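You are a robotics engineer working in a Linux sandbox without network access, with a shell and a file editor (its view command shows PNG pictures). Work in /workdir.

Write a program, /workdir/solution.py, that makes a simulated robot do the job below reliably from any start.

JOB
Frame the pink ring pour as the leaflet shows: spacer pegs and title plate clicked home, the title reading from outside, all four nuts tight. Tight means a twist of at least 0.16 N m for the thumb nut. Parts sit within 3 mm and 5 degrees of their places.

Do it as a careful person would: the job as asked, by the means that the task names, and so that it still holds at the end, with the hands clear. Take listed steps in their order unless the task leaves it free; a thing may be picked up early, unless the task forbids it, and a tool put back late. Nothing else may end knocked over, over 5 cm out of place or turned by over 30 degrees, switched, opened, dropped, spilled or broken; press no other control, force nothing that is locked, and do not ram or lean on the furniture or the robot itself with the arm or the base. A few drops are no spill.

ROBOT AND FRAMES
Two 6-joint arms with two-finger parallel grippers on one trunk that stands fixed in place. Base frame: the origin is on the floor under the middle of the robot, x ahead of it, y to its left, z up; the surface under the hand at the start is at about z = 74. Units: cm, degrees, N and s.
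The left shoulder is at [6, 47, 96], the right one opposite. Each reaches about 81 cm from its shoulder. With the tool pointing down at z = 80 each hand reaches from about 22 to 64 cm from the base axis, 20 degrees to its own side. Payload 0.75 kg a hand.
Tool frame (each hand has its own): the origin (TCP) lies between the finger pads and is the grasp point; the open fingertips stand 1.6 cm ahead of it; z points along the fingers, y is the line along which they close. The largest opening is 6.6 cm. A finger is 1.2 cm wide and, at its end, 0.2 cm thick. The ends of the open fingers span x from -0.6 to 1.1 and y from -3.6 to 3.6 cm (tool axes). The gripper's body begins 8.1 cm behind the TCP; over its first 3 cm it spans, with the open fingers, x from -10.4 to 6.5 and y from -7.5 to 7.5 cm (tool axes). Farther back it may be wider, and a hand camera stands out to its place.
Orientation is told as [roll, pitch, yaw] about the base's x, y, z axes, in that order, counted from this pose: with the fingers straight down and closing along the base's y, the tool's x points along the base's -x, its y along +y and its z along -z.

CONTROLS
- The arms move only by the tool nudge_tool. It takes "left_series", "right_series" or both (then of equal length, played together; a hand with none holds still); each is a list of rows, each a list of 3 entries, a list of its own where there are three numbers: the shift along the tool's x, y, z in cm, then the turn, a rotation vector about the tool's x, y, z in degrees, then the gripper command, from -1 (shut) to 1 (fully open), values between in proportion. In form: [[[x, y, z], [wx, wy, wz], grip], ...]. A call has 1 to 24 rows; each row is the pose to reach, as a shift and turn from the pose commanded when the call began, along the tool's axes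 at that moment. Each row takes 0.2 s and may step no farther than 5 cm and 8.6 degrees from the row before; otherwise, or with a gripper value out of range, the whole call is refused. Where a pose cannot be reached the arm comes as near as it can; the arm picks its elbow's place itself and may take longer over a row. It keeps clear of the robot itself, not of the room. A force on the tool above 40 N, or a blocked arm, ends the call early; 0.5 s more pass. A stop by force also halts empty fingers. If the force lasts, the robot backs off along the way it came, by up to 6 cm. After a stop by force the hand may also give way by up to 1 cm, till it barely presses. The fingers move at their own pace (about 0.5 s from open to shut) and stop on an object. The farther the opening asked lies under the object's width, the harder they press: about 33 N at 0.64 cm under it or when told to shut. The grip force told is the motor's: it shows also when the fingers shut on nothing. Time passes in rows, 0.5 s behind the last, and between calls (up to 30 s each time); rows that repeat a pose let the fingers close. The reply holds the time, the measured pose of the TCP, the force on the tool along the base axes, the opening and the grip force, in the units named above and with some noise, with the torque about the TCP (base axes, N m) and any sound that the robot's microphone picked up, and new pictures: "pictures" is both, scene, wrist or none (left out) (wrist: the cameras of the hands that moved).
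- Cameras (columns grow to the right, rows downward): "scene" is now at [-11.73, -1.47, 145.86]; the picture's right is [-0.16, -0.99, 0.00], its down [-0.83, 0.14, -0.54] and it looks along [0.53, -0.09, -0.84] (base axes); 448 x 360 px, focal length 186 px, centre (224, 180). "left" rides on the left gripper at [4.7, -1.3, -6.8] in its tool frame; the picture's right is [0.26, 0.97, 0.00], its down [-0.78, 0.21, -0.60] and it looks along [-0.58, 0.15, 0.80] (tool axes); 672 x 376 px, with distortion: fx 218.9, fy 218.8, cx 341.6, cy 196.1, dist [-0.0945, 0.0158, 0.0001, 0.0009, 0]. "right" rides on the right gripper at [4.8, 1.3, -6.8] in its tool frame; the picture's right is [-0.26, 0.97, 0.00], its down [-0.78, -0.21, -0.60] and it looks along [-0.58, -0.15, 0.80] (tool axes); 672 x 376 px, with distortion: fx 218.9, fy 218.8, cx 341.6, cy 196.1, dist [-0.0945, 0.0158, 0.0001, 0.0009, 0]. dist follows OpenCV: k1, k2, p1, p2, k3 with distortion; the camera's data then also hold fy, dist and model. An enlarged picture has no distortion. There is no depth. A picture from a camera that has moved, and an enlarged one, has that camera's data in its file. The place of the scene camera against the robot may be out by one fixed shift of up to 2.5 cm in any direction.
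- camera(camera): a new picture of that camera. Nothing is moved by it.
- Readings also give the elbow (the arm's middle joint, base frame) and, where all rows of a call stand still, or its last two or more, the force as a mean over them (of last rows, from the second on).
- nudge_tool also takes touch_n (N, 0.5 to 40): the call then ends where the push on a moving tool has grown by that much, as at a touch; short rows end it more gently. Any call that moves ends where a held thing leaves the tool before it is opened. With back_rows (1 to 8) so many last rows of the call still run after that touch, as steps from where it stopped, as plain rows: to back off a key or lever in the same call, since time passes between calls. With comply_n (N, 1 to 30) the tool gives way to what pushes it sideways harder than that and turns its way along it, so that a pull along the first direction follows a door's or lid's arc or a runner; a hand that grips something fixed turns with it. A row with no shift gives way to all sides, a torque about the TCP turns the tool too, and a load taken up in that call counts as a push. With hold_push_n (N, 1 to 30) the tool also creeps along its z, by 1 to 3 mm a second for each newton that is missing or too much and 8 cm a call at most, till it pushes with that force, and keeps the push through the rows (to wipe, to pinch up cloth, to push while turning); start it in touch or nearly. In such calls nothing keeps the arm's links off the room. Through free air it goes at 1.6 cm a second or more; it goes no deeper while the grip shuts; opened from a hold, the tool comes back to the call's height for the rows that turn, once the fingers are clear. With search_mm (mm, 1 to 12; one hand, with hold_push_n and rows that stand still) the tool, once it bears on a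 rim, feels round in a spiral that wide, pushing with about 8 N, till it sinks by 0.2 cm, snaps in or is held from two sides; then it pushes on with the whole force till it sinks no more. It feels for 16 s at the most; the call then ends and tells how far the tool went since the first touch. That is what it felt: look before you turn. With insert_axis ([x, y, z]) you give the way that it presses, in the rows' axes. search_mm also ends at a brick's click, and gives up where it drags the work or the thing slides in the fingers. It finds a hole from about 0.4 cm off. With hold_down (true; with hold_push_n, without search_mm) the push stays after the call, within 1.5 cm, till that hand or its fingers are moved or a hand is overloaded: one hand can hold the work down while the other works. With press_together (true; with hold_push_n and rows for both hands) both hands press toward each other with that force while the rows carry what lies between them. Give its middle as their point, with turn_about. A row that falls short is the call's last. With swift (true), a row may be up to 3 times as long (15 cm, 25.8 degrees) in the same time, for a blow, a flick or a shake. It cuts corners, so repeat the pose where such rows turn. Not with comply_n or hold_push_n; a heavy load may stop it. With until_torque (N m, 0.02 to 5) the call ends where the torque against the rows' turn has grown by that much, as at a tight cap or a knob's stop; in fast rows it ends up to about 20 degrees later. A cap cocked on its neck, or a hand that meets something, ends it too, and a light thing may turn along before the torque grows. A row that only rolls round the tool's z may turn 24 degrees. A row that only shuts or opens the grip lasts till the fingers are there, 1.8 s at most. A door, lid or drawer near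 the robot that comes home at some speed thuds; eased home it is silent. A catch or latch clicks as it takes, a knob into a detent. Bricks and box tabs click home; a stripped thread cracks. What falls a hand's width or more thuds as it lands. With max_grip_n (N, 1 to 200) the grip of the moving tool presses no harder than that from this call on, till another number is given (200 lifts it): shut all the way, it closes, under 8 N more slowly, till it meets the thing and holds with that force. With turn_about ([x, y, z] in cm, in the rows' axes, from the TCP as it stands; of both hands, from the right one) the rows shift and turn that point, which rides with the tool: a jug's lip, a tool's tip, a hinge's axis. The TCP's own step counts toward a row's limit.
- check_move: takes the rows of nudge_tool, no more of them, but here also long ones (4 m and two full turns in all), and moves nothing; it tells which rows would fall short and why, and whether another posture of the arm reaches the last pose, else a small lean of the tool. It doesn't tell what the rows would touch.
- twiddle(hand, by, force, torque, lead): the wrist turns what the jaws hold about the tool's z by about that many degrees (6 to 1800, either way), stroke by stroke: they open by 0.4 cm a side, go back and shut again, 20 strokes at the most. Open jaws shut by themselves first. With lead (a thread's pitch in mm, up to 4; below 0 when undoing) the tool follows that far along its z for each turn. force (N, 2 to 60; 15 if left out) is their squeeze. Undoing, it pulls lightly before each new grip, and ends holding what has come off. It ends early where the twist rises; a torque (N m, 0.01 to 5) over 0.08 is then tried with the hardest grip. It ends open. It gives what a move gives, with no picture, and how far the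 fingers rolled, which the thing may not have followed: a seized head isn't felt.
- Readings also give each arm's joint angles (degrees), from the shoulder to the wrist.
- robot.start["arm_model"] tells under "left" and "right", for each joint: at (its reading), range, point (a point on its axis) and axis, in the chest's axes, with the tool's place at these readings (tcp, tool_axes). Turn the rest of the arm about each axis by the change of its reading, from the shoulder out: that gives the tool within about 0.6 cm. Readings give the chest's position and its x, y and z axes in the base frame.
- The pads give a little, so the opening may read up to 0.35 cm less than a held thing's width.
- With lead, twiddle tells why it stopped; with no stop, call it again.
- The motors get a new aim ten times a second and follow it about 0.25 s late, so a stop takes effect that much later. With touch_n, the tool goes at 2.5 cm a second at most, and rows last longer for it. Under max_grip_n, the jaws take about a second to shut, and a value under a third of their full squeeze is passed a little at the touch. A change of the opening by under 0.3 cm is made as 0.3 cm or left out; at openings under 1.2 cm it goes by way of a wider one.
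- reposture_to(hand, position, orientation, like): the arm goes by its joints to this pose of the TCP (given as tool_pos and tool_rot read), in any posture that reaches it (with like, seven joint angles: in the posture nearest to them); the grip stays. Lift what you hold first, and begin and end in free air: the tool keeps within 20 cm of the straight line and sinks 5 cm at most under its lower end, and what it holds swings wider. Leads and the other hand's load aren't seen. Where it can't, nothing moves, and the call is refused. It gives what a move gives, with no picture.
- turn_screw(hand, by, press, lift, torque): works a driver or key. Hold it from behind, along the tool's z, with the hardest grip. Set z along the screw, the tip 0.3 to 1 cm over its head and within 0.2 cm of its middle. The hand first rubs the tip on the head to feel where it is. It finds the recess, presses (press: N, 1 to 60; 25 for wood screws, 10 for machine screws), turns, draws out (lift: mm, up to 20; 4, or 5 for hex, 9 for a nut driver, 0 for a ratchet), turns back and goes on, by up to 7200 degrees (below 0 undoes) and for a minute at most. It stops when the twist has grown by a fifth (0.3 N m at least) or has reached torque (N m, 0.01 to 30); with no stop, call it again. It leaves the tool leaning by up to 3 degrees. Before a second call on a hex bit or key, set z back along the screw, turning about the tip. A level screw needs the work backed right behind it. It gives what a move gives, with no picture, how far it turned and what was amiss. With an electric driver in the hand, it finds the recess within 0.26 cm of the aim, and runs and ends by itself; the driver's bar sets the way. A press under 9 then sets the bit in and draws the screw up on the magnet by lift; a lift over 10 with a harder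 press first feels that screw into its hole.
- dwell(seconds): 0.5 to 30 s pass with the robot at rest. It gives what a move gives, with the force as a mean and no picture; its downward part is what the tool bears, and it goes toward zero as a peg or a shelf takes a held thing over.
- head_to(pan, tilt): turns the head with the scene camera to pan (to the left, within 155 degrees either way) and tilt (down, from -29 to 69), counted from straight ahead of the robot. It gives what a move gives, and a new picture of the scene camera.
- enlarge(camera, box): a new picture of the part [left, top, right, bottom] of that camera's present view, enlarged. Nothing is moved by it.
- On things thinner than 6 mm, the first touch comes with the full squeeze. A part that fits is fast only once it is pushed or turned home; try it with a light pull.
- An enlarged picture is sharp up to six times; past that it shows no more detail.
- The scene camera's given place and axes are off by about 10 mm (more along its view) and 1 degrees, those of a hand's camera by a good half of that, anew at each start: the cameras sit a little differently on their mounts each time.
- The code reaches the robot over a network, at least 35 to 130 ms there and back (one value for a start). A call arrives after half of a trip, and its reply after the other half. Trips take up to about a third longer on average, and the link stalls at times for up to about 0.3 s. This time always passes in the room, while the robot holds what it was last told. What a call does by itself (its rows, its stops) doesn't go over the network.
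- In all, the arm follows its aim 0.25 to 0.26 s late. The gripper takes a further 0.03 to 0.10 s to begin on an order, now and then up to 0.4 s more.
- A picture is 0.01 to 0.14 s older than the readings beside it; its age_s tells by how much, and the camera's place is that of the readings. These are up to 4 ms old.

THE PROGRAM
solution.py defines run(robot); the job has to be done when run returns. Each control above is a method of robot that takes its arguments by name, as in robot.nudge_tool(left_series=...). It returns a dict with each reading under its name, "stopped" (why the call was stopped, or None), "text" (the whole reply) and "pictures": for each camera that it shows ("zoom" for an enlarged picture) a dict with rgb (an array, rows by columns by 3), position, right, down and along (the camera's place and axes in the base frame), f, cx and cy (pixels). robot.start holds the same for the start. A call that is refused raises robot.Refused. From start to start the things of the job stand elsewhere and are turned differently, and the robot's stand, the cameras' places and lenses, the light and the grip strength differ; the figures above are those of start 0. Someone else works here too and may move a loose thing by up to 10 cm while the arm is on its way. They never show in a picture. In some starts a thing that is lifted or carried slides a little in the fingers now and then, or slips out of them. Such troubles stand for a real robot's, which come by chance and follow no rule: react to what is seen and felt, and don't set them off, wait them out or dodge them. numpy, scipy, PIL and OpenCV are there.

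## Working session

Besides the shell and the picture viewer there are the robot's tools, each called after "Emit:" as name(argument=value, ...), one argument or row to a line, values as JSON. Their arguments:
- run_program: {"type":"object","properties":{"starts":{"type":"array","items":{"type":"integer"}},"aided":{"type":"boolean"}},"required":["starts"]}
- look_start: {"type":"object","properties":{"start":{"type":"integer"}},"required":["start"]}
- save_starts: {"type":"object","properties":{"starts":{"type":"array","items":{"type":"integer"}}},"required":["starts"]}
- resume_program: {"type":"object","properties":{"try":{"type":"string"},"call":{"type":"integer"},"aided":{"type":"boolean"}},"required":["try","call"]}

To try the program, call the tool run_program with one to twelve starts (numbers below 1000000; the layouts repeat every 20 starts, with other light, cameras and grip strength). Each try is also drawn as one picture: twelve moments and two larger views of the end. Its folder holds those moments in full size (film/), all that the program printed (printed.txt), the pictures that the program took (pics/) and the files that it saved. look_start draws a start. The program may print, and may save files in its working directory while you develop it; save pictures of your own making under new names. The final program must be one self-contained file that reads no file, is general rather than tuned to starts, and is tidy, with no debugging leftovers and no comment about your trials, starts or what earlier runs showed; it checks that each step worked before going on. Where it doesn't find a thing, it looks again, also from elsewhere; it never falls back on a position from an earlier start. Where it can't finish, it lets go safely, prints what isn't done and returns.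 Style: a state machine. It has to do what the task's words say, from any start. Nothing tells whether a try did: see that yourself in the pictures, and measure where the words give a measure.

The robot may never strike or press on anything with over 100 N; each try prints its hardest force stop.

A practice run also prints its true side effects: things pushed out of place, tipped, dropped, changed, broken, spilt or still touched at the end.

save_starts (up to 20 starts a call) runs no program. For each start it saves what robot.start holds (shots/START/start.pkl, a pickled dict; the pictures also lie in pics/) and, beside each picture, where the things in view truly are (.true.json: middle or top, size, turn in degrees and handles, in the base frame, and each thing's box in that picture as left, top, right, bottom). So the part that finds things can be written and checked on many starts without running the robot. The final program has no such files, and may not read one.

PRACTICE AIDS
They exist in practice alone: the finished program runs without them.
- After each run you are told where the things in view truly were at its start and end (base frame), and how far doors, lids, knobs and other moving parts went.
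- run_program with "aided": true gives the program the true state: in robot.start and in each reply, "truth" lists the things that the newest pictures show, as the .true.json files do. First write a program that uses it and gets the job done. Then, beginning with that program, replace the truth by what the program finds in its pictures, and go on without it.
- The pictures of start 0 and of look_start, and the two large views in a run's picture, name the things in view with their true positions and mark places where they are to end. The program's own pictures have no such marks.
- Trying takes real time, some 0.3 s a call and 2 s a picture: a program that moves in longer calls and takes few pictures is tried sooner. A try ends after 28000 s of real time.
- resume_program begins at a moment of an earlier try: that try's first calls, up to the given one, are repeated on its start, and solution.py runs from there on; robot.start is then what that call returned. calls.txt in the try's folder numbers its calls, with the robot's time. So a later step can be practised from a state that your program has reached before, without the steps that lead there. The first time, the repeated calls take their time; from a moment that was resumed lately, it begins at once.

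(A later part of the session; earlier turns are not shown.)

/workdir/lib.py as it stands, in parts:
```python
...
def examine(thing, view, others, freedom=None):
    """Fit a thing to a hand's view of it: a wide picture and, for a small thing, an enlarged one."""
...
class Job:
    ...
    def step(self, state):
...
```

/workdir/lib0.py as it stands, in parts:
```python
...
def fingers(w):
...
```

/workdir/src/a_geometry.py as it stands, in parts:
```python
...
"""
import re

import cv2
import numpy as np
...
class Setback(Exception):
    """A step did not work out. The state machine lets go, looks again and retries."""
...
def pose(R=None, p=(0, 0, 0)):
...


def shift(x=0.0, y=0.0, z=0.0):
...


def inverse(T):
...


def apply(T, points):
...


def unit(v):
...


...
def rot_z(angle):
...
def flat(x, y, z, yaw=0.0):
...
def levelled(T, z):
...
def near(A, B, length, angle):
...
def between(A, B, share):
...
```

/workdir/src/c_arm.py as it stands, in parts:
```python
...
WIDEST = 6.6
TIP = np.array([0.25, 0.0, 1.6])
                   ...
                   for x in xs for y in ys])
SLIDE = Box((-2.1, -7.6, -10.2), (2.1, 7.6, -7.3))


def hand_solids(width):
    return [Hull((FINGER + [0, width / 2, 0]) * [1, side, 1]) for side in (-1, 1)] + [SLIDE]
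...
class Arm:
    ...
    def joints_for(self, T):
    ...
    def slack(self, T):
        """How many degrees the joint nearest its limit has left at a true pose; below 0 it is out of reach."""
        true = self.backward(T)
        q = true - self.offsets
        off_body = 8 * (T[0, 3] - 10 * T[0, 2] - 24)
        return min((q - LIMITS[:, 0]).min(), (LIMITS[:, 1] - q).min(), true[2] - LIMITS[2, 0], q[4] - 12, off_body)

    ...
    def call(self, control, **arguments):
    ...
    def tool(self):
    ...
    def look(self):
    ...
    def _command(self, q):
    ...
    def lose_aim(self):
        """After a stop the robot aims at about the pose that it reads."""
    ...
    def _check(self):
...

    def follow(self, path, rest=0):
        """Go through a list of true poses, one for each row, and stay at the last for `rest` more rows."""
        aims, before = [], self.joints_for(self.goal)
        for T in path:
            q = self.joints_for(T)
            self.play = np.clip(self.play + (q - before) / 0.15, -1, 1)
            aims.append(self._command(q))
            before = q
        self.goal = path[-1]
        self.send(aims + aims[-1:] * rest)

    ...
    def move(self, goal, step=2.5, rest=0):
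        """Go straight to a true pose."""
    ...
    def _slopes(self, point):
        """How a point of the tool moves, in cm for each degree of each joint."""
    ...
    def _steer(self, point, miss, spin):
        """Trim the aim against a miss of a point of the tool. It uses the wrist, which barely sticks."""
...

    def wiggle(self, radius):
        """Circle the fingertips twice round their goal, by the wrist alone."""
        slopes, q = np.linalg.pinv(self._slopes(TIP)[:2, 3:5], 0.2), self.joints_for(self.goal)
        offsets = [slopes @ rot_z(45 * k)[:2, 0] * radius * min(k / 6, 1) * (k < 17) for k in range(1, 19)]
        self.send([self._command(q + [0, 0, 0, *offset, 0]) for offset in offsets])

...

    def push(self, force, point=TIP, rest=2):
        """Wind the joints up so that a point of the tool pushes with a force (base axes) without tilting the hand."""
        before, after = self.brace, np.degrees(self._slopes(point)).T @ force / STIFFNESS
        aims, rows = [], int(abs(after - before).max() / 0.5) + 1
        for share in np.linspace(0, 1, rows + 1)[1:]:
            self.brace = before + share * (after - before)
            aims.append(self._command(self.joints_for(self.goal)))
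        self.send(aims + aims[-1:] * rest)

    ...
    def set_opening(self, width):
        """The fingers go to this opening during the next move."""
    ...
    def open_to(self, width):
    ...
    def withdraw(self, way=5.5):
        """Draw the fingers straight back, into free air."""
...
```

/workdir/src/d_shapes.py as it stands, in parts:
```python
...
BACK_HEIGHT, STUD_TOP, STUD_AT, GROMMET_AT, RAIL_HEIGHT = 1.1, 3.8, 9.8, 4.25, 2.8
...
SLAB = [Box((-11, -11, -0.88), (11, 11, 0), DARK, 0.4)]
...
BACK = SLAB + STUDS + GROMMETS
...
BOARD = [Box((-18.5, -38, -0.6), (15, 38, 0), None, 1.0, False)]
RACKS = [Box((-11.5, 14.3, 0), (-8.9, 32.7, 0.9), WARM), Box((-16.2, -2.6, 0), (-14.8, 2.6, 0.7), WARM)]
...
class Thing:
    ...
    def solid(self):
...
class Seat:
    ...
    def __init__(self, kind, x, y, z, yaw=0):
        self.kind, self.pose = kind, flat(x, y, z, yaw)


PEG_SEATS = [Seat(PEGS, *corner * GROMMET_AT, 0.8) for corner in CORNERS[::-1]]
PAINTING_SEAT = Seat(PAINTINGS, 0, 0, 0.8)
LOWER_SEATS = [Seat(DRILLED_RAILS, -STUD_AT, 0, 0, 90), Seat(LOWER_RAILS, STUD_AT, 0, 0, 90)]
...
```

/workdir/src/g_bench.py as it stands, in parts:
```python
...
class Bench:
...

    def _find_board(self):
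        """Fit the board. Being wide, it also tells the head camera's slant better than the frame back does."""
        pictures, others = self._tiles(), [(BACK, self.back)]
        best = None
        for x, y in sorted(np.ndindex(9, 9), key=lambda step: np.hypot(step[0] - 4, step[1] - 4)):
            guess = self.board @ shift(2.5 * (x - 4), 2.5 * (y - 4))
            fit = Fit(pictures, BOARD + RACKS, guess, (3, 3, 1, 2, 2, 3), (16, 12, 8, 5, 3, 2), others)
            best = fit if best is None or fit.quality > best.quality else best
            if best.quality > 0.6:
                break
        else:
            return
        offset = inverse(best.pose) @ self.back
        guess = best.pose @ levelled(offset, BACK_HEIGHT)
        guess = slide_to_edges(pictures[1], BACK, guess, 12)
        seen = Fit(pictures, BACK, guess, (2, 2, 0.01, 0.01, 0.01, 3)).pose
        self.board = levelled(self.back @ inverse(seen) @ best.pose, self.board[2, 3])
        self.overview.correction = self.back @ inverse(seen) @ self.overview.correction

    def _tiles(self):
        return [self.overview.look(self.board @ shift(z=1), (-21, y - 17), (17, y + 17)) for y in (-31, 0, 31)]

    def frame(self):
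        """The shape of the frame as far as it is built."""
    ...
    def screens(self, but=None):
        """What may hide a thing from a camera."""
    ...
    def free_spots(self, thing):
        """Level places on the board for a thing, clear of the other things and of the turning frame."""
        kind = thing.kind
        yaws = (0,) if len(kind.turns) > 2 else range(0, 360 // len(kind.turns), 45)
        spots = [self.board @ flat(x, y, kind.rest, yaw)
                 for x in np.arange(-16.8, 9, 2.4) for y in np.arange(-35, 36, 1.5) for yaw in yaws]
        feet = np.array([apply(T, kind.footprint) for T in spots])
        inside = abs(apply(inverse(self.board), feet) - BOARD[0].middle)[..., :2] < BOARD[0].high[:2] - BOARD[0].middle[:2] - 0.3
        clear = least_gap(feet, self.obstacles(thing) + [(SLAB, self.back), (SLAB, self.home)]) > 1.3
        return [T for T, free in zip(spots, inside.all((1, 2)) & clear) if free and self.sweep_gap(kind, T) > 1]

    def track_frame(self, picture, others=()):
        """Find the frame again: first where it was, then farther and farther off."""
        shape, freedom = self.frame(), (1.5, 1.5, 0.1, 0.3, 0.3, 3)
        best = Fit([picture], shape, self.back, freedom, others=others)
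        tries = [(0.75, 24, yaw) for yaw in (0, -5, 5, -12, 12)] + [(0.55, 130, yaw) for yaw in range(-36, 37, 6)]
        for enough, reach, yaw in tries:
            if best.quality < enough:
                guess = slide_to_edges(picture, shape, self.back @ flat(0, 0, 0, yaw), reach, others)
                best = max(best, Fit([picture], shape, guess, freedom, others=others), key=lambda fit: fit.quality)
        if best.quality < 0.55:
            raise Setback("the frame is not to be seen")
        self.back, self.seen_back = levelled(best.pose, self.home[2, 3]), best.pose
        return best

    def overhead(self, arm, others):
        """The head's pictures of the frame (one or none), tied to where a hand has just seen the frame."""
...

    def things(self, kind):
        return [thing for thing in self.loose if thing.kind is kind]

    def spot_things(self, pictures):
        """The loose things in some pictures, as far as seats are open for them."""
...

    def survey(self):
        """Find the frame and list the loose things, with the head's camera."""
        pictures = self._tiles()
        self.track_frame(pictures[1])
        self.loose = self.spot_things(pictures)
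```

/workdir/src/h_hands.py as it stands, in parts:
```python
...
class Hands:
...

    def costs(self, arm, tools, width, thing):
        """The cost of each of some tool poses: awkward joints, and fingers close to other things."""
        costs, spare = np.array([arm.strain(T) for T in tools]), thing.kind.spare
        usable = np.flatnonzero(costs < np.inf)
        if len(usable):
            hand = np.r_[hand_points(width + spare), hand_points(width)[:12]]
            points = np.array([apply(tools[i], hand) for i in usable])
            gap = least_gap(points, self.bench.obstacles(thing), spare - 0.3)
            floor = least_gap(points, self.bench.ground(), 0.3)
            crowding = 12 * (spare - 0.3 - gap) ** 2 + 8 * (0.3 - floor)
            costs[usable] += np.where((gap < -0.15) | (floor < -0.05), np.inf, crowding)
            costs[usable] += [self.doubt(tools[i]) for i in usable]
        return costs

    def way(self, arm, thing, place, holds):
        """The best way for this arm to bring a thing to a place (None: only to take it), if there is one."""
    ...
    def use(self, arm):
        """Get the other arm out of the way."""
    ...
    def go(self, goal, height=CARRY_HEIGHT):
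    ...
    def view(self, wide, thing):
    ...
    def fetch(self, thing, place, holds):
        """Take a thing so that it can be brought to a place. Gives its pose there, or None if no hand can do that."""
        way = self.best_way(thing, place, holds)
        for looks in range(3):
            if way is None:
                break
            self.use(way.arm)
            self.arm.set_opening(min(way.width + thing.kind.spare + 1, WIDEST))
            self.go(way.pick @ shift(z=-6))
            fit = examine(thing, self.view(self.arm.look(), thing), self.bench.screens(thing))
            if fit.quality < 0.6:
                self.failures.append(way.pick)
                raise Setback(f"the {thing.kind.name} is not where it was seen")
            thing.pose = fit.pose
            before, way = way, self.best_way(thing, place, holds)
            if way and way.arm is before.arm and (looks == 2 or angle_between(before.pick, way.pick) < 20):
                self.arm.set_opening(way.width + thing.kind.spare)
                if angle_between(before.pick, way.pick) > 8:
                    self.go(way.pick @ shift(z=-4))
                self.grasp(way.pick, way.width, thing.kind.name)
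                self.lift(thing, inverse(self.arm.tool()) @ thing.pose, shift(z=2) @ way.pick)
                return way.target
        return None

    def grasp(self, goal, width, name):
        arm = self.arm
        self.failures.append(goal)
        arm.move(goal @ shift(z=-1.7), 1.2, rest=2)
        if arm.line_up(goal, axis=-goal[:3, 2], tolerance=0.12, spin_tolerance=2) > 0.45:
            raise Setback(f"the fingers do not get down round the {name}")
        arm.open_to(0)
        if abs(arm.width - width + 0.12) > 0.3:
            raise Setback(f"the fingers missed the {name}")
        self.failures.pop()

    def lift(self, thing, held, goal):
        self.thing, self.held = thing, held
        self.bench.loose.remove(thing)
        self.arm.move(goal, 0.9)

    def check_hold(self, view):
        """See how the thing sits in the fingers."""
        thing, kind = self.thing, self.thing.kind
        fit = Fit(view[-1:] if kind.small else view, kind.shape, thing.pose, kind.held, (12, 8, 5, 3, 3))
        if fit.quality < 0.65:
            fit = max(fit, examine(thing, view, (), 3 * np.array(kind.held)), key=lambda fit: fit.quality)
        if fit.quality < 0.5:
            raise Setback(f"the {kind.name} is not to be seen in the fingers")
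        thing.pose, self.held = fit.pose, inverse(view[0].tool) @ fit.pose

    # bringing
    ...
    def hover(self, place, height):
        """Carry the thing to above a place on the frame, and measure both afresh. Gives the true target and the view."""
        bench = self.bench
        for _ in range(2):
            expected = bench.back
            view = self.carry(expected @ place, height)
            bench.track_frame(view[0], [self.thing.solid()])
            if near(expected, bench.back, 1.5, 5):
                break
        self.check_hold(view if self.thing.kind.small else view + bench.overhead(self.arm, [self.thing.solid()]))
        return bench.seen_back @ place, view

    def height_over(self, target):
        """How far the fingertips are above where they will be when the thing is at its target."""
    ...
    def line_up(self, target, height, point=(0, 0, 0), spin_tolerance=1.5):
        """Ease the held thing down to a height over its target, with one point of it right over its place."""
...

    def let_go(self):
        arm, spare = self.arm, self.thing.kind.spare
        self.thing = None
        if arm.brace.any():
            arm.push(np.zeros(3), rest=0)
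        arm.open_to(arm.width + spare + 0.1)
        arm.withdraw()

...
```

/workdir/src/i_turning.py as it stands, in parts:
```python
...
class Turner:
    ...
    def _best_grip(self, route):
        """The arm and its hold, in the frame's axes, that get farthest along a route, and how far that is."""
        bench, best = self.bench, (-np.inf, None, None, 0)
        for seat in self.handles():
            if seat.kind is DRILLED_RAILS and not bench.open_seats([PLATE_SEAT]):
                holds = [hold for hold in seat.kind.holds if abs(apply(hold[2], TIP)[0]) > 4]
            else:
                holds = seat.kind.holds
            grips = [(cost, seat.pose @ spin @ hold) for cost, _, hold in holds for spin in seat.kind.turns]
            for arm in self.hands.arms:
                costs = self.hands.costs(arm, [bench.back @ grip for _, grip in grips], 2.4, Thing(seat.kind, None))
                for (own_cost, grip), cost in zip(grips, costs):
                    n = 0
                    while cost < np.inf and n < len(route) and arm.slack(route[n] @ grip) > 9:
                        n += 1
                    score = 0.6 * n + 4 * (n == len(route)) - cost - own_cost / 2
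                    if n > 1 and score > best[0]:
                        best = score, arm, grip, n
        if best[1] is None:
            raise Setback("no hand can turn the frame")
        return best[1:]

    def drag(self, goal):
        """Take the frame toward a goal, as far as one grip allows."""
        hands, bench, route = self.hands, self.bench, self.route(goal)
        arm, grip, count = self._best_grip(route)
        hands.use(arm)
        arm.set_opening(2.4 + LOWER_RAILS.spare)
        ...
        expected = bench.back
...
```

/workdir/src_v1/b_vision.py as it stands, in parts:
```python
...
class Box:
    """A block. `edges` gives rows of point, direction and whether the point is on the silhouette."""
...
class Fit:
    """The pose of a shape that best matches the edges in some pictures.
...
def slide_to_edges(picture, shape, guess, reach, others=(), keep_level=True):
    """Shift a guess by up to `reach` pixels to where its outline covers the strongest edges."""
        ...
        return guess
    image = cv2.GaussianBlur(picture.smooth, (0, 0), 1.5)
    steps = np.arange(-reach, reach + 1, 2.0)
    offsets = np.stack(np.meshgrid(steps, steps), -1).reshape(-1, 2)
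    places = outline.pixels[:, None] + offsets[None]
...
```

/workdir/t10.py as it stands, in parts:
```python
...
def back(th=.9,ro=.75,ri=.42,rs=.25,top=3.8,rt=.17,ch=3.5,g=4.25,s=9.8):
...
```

```bash
cd /workdir && rm -rf src_v2 && cp -r src src_v2 && python3 - <<'E'
import re
def sub(path, old, new, count=1):
    s=open(path).read()
    assert s.count(old)>=1, (path, old[:60])
    if count==1: assert s.count(old)==1, (path, old[:60], s.count(old))
    open(path,'w').write(s.replace(old,new))

# ---- vision
sub('src/b_vision.py','''    image = cv2.GaussianBlur(picture.smooth, (0, 0), 1.5)
    steps = np.arange(-reach, reach + 1, 2.0)
''','''    stride = max(2.0, reach / 32)
    image = cv2.GaussianBlur(picture.smooth, (0, 0), 0.75 * stride)
    steps = np.arange(-reach, reach + 1, stride)
''')

# ---- arm
sub('src/c_arm.py','''SLIDE = Box((-2.1, -7.6, -10.2), (2.1, 7.6, -7.3))
''','''SLIDE = Box((-2.1, -7.6, -10.2), (2.1, 7.6, -7.3))
HOUSING = Box((-10.5, -3.5, -24), (7, 3.5, -6.5))
MOTOR = np.array([(-10.4, 0, -10.3), (-10.4, 0, -16.3)])  # the second point: with the hand drawn back
''')
sub('src/c_arm.py','''        off_body = 8 * (T[0, 3] - 10 * T[0, 2] - 24)
''','''        x, _, z = apply(T, MOTOR).min(0)
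        off_body = 8 * min(T[0, 3] - 10 * T[0, 2] - 24, max(x - 21, z - 87.5))
''')
sub('src/c_arm.py','''    def follow(self, path, rest=0):
        """Go through a list of true poses, one for each row, and stay at the last for `rest` more rows."""
        aims, before = [], self.joints_for(self.goal)
        for T in path:
            q = self.joints_for(T)
            self.play = np.clip(self.play + (q - before) / 0.15, -1, 1)
            aims.append(self._command(q))
''','''    def follow(self, path, rest=0, wobbles=None):
        """Go through a list of true poses, one for each row, and stay at the last for `rest` more rows."""
        aims, before = [], self.joints_for(self.goal)
        for i, T in enumerate(path):
            q = self.joints_for(T)
            self.play = np.clip(self.play + (q - before) / 0.15, -1, 1)
            aims.append(self._command(q + wobbles[i] if wobbles else q))
''')
s=open('src/c_arm.py').read()
a=s.index('    def wiggle(self, radius):'); b=s.index('    def push(self')
s=s[:a]+'''    def relax(self):
        """Aim the big joints at where they are, so that they do not creep on."""
        self.trim += self.joints_for(self.goal) - self.joints
        self.trim[:3], self.play[:3], self.goal = 0, 0, self.tool()
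        self.follow([self.goal])

    def shift_by_wrist(self, point, miss):
        self._steer(point, miss, 0)
        self.follow([self.goal], rest=1)

    def rub(self, radius, sink):
        """Sink slowly while the wrist rubs the fingertips to and fro, along the lines of a seven-pointed star."""
        slopes = np.linalg.pinv(self._slopes(TIP)[:2, 3:5], 0.2)
        star = [np.zeros(2)] + [rot_z(154 * k)[:2, 0] * radius for k in range(7)] + [np.zeros(2)]
        offsets = [a + share * (b - a) for a, b in zip(star, star[1:]) for share in (0.4, 0.8, 1)]
        wobbles = [np.r_[0, 0, 0, slopes @ offset, 2 * radius * np.sin(np.pi * (i + 1) / 4)]
                   for i, offset in enumerate(offsets)]
        self.follow([shift(z=-sink * (i + 1) / 24) @ self.goal for i in range(24)], wobbles=wobbles)

    def roll_to(self, angle, pace=23.0, **options):
        """Turn the hand about its own axis, toward an angle of the last joint. Tells whether the torque ended that."""
        angle = np.clip(angle - self.side * self.joints[5], -24 * pace, 24 * pace)
        angles = np.linspace(0, angle, int(np.ceil(abs(angle) / pace - 1e-6)) + 1).tolist()[1:] or [0.0]
        self.call("nudge_tool", **{self.name + "_series": [[[0, 0, 0], [0, 0, a], self.grip] for a in angles]}, **options)
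        self.aim, self.goal = (T @ flat(0, 0, 0, angles[-1]) for T in (self.aim, self.goal))
        if "torque" in (self.stopped or ""):
            self.lose_aim()
            return True
        self._check()
        return False

'''+s[b:]
open('src/c_arm.py','w').write(s)

# ---- bench
s=open('src/g_bench.py').read()
a=s.index('    def track_frame('); b=s.index('    def things(self')
s=s[:a]+'''    def watch(self, arm=None, others=()):
        """Find the frame with the head's camera: first where it was, then farther and farther off.

        Gives the picture, or None if the frame is not to be seen in it.
        """
        picture = self.overview.look(shift(*self.back[:3, 3]), (-16, -17), (20, 17))
        picture.blockers = [(hand_solids(arm.width) + [HOUSING], arm.tool())] if arm else []
        shape, freedom = self.frame(), (1.5, 1.5, 0.02, 0.1, 0.1, 3)
        best = Fit([picture], shape, self.back, freedom, others=others)
        tries = [(0.76, 24, yaw) for yaw in (0, -5, 5, -12, 12)] + [(0.6, 130, yaw) for yaw in range(-42, 43, 7)]
        for enough, reach, yaw in tries:
            if best.quality < enough:
                guess = slide_to_edges(picture, shape, self.back @ flat(0, 0, 0, yaw), reach, others)
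                best = max(best, Fit([picture], shape, guess, freedom, others=others),
                           key=lambda fit: fit.quality * (fit.count > 100))
        if best.quality < 0.55 or best.count <= 100:
            return None
        self.back = self.seen_back = levelled(best.pose, self.home[2, 3])
        return picture

    def locate(self, arm, wide, others=()):
        """Find where the frame is for a hand, in its picture. Gives the head's pictures of it, tied to that view."""
        picture, shape = self.watch(arm, others), self.frame()
        fits = [Fit([wide], shape, guess, (0.3, 0.3, 0.1, 0.3, 0.3, 0.6), others=others)
                for guess in (self.back, slide_to_edges(wide, shape, self.back, 14, others))]
        fits = [fit for fit in fits if fit.quality > 0.45 and near(fit.pose, self.back, 0.6 if picture else 2, 2.5)]
        self.seen_back = max(fits, key=lambda fit: fit.quality).pose if fits else self.back
        if picture is None:
            return []
        picture.camera = self.seen_back @ inverse(self.back) @ picture.camera
        return [picture]

'''+s[b:]
a=s.index('    def survey(self):')
s=s[:a]+'''    def survey(self):
        """Find the frame and the board, and list the loose things, with the head's camera."""
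        if self.watch() is None:
            raise Setback("the frame is not to be seen")
        pictures = self._tiles()
        board = self._fit_board(pictures, (3, 3, 0.02, 0.1, 0.1, 3), 9)
        if board is not None:
            self.board = levelled(board, self.board[2, 3])
        self.loose = self.spot_things(pictures)


'''
a=s.index('    def _find_board(self):'); b=s.index('    def _tiles(self):')
s=s[:a]+'''    def _fit_board(self, pictures, freedom, least):
        """The board's pose, if it is found, from at least so many guesses round where it was."""
        fits = []
        for x, y in sorted(np.ndindex(9, 9), key=lambda step: np.hypot(step[0] - 4, step[1] - 4)):
            guess = self.board @ shift(2.5 * (x - 4), 2.5 * (y - 4))
            fits.append(Fit(pictures, BOARD + RACKS, guess, freedom, (16, 12, 8, 5, 3, 2), [(SLAB, self.back)]))
            best = max(fits, key=lambda fit: fit.quality)
            if best.quality > 0.6 and len(fits) >= least:
                return best.pose
        return None

    def _find_board(self):
        """Fit the board. Being wide, it also tells the head camera's slant better than the frame back does."""
        pictures = self._tiles()
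        board = self._fit_board(pictures, (3, 3, 1, 2, 2, 3), 1)
        if board is not None:
            guess = slide_to_edges(pictures[1], BACK, board @ levelled(inverse(board) @ self.back, BACK_HEIGHT), 12)
            change = self.back @ inverse(Fit(pictures, BACK, guess, (2, 2, 0.01, 0.01, 0.01, 3)).pose)
            self.board = levelled(change @ board, self.board[2, 3])
            self.overview.correction = change @ self.overview.correction

'''+s[b:]
s=s.replace('''        inside = abs(apply(inverse(self.board), feet) - BOARD[0].middle)[..., :2] < BOARD[0].high[:2] - BOARD[0].middle[:2] - 0.3
''','''        local = apply(inverse(self.board), feet)[..., :2]
        inside = (local > BOARD[0].low[:2] + 0.6) & (local < BOARD[0].high[:2] - 0.6)
''').replace('np.arange(-16.8, 9, 2.4)','np.arange(-16.4, 9, 2.4)')
open('src/g_bench.py','w').write(s)

# ---- hands
sub('src/h_hands.py','''            self.use(way.arm)
            self.arm.set_opening(min(way.width + thing.kind.spare + 1, WIDEST))
            self.go(way.pick @ shift(z=-6))
            fit = examine(thing, self.view(self.arm.look(), thing), self.bench.screens(thing))
            if fit.quality < 0.6:
                self.failures.append(way.pick)
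                raise Setback(f"the {thing.kind.name} is not where it was seen")
            thing.pose = fit.pose
''','''            self.use(way.arm)
            self.arm.set_opening(min(way.width + thing.kind.spare + 1, WIDEST))
            with self.trying(way.pick):
                self.go(way.pick @ shift(z=-6))
                fit = examine(thing, self.view(self.arm.look(), thing), self.bench.screens(thing))
                if fit.quality < 0.6:
                    raise Setback(f"the {thing.kind.name} is not where it was seen")
            thing.pose = fit.pose
''')
sub('src/h_hands.py','''    def costs(self, arm, tools''','''    @contextmanager
    def trying(self, T):
        """Count a setback in what follows as a failure at this tool pose."""
        self.failures.append(T)
        yield
        self.failures.pop()

    def costs(self, arm, tools''')
sub('src/a_geometry.py','import re\n','import re\nfrom contextlib import contextmanager\n')
s=open('src/h_hands.py').read()
a=s.index('    def grasp(self'); b=s.index('    def lift(self')
s=s[:a]+'''    def reach_round(self, goal, name):
        self.arm.move(goal @ shift(z=-1.7), 1.2, rest=2)
        if self.arm.line_up(goal, axis=-goal[:3, 2], tolerance=0.12, spin_tolerance=2) > 0.45:
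            raise Setback(f"the fingers do not get down round the {name}")

    def shut_on(self, width, name):
        self.arm.open_to(0)
        if abs(self.arm.width - width + 0.12) > 0.3:
            raise Setback(f"the fingers missed the {name}")

    def grasp(self, goal, width, name):
        with self.trying(goal):
            self.reach_round(goal, name)
            self.shut_on(width, name)

'''+s[b:]
s=s.replace('''        """See how the thing sits in the fingers."""''','''        """See how the thing sits in the fingers. Tells whether it could be seen there."""''')
s=s.replace('''        if fit.quality < 0.5:
            raise Setback(f"the {kind.name} is not to be seen in the fingers")
        thing.pose, self.held = fit.pose, inverse(view[0].tool) @ fit.pose
''','''        if fit.quality >= 0.5:
            thing.pose, self.held = fit.pose, inverse(view[0].tool) @ fit.pose
        return fit.quality >= 0.5
''')
s=s.replace('''            bench.track_frame(view[0], [self.thing.solid()])
            if near(expected, bench.back, 1.5, 5):
                break
        self.check_hold(view if self.thing.kind.small else view + bench.overhead(self.arm, [self.thing.solid()]))
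''','''            overhead = bench.locate(self.arm, view[0], [self.thing.solid()])
            if near(expected, bench.back, 1.5, 5):
                break
        if not self.check_hold(view if self.thing.kind.small else view + overhead):
            raise Setback(f"the {self.thing.kind.name} is not to be seen in the fingers")
''')
s=s.replace('''    def let_go(self):''','''    def feel_down(self, target, until, rubbing):
        """Lower the held thing to a height over its target, and rub it about where it catches. Gives its height."""
        arm, height, stuck = self.arm, self.height_over(target), 0
        while height > until and stuck < 3:
            if rubbing or stuck:
                arm.rub(0.35 + 0.15 * stuck, 0.35)
            else:
                arm.move(shift(z=-0.5) @ arm.goal, 0.2, rest=1)
            before, height = height, self.height_over(target)
            stuck = stuck + 1 if height > before - 0.17 else 0
        return height

    def let_go(self):''')
open('src/h_hands.py','w').write(s)

# ---- turning
s=open('src/i_turning.py').read()
s=s.replace('''        """The arm and its hold, in the frame's axes, that get farthest along a route, and how far that is."""
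        bench, best = self.bench, (-np.inf, None, None, 0)''','''        """The arm, the rail and the hold (in the frame's axes) that get farthest along a route, and how far that is."""
        bench, best = self.bench, (-np.inf, None)''').replace('best = score, arm, grip, n','best = score, arm, seat, grip, n')
a=s.index('    def drag(self, goal):')
s=s[:a]+'''    def _lead(self, poses):
        """Lead the gripped frame through a few poses. Tells whether it followed.

        The rail twists between the fingers, so the hold is taken afresh from where the head last saw the frame.
        """
        arm, bench = self.hands.arm, self.bench
        path = [T @ inverse(bench.back) @ arm.goal for T in poses]
        if min(map(arm.slack, path)) < 3:
            return False
        carried = inverse(arm.tool()) @ bench.back
        arm.follow(path, rest=1)
        bench.back = levelled(arm.tool() @ carried, bench.home[2, 3])
        bench.watch(arm)
        return near(bench.back, poses[-1], 1.8, 12)

    def drag(self, goal):
        """Take the frame toward a goal, as far as one grip allows."""
        hands, bench, route = self.hands, self.bench, self.route(goal)
        arm, seat, grip, count = self._best_grip(route)
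        hands.use(arm)
        arm.set_opening(2.4 + seat.kind.spare)
        hands.go(bench.back @ grip @ shift(z=-4))
        expected = bench.back
        bench.locate(arm, arm.look())
        if not near(expected, bench.back, 1.5, 5):
            return
        hands.grasp(bench.seen_back @ grip, 2.4, "rail")
        arm.move(shift(z=0.25) @ arm.goal)
        cuts = [0, *range(2, count, 4), count]
        if all(self._lead(route[a:b]) for a, b in zip(cuts, cuts[1:])):
            for _ in range(2):
                if not near(bench.back, route[count - 1], 0.6, 2.5):
                    self._lead([between(bench.back, route[count - 1], share) for share in (0.5, 1)])
        along = seat.pose[:3, 0]
        slip = (apply(inverse(bench.back) @ arm.tool(), TIP) - apply(grip, TIP)) @ along
        arm.move(bench.back @ shift(*slip * along + seat.outward(0.45)) @ grip, 0.5, rest=1)
        arm.open_to(2.4 + seat.kind.spare)
        arm.withdraw(4)
        bench.watch(arm)


'''
open('src/i_turning.py','w').write(s)
sub('src/d_shapes.py','''        self.kind, self.pose = kind, flat(x, y, z, yaw)
''','''        self.kind, self.pose = kind, flat(x, y, z, yaw)

    def outward(self, way):
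        return way * unit(self.pose[:3, 3] * [1, 1, 0])
''')
E
grep -n "def between" -A3 src/a_geometry.py
```

```text
118:def between(A, B, share):
119-    return pose(A[:3, :3] @ turn(share * turn_of(inverse(A) @ B)), A[:3, 3] + share * (B[:3, 3] - A[:3, 3]))
120-
121-
```

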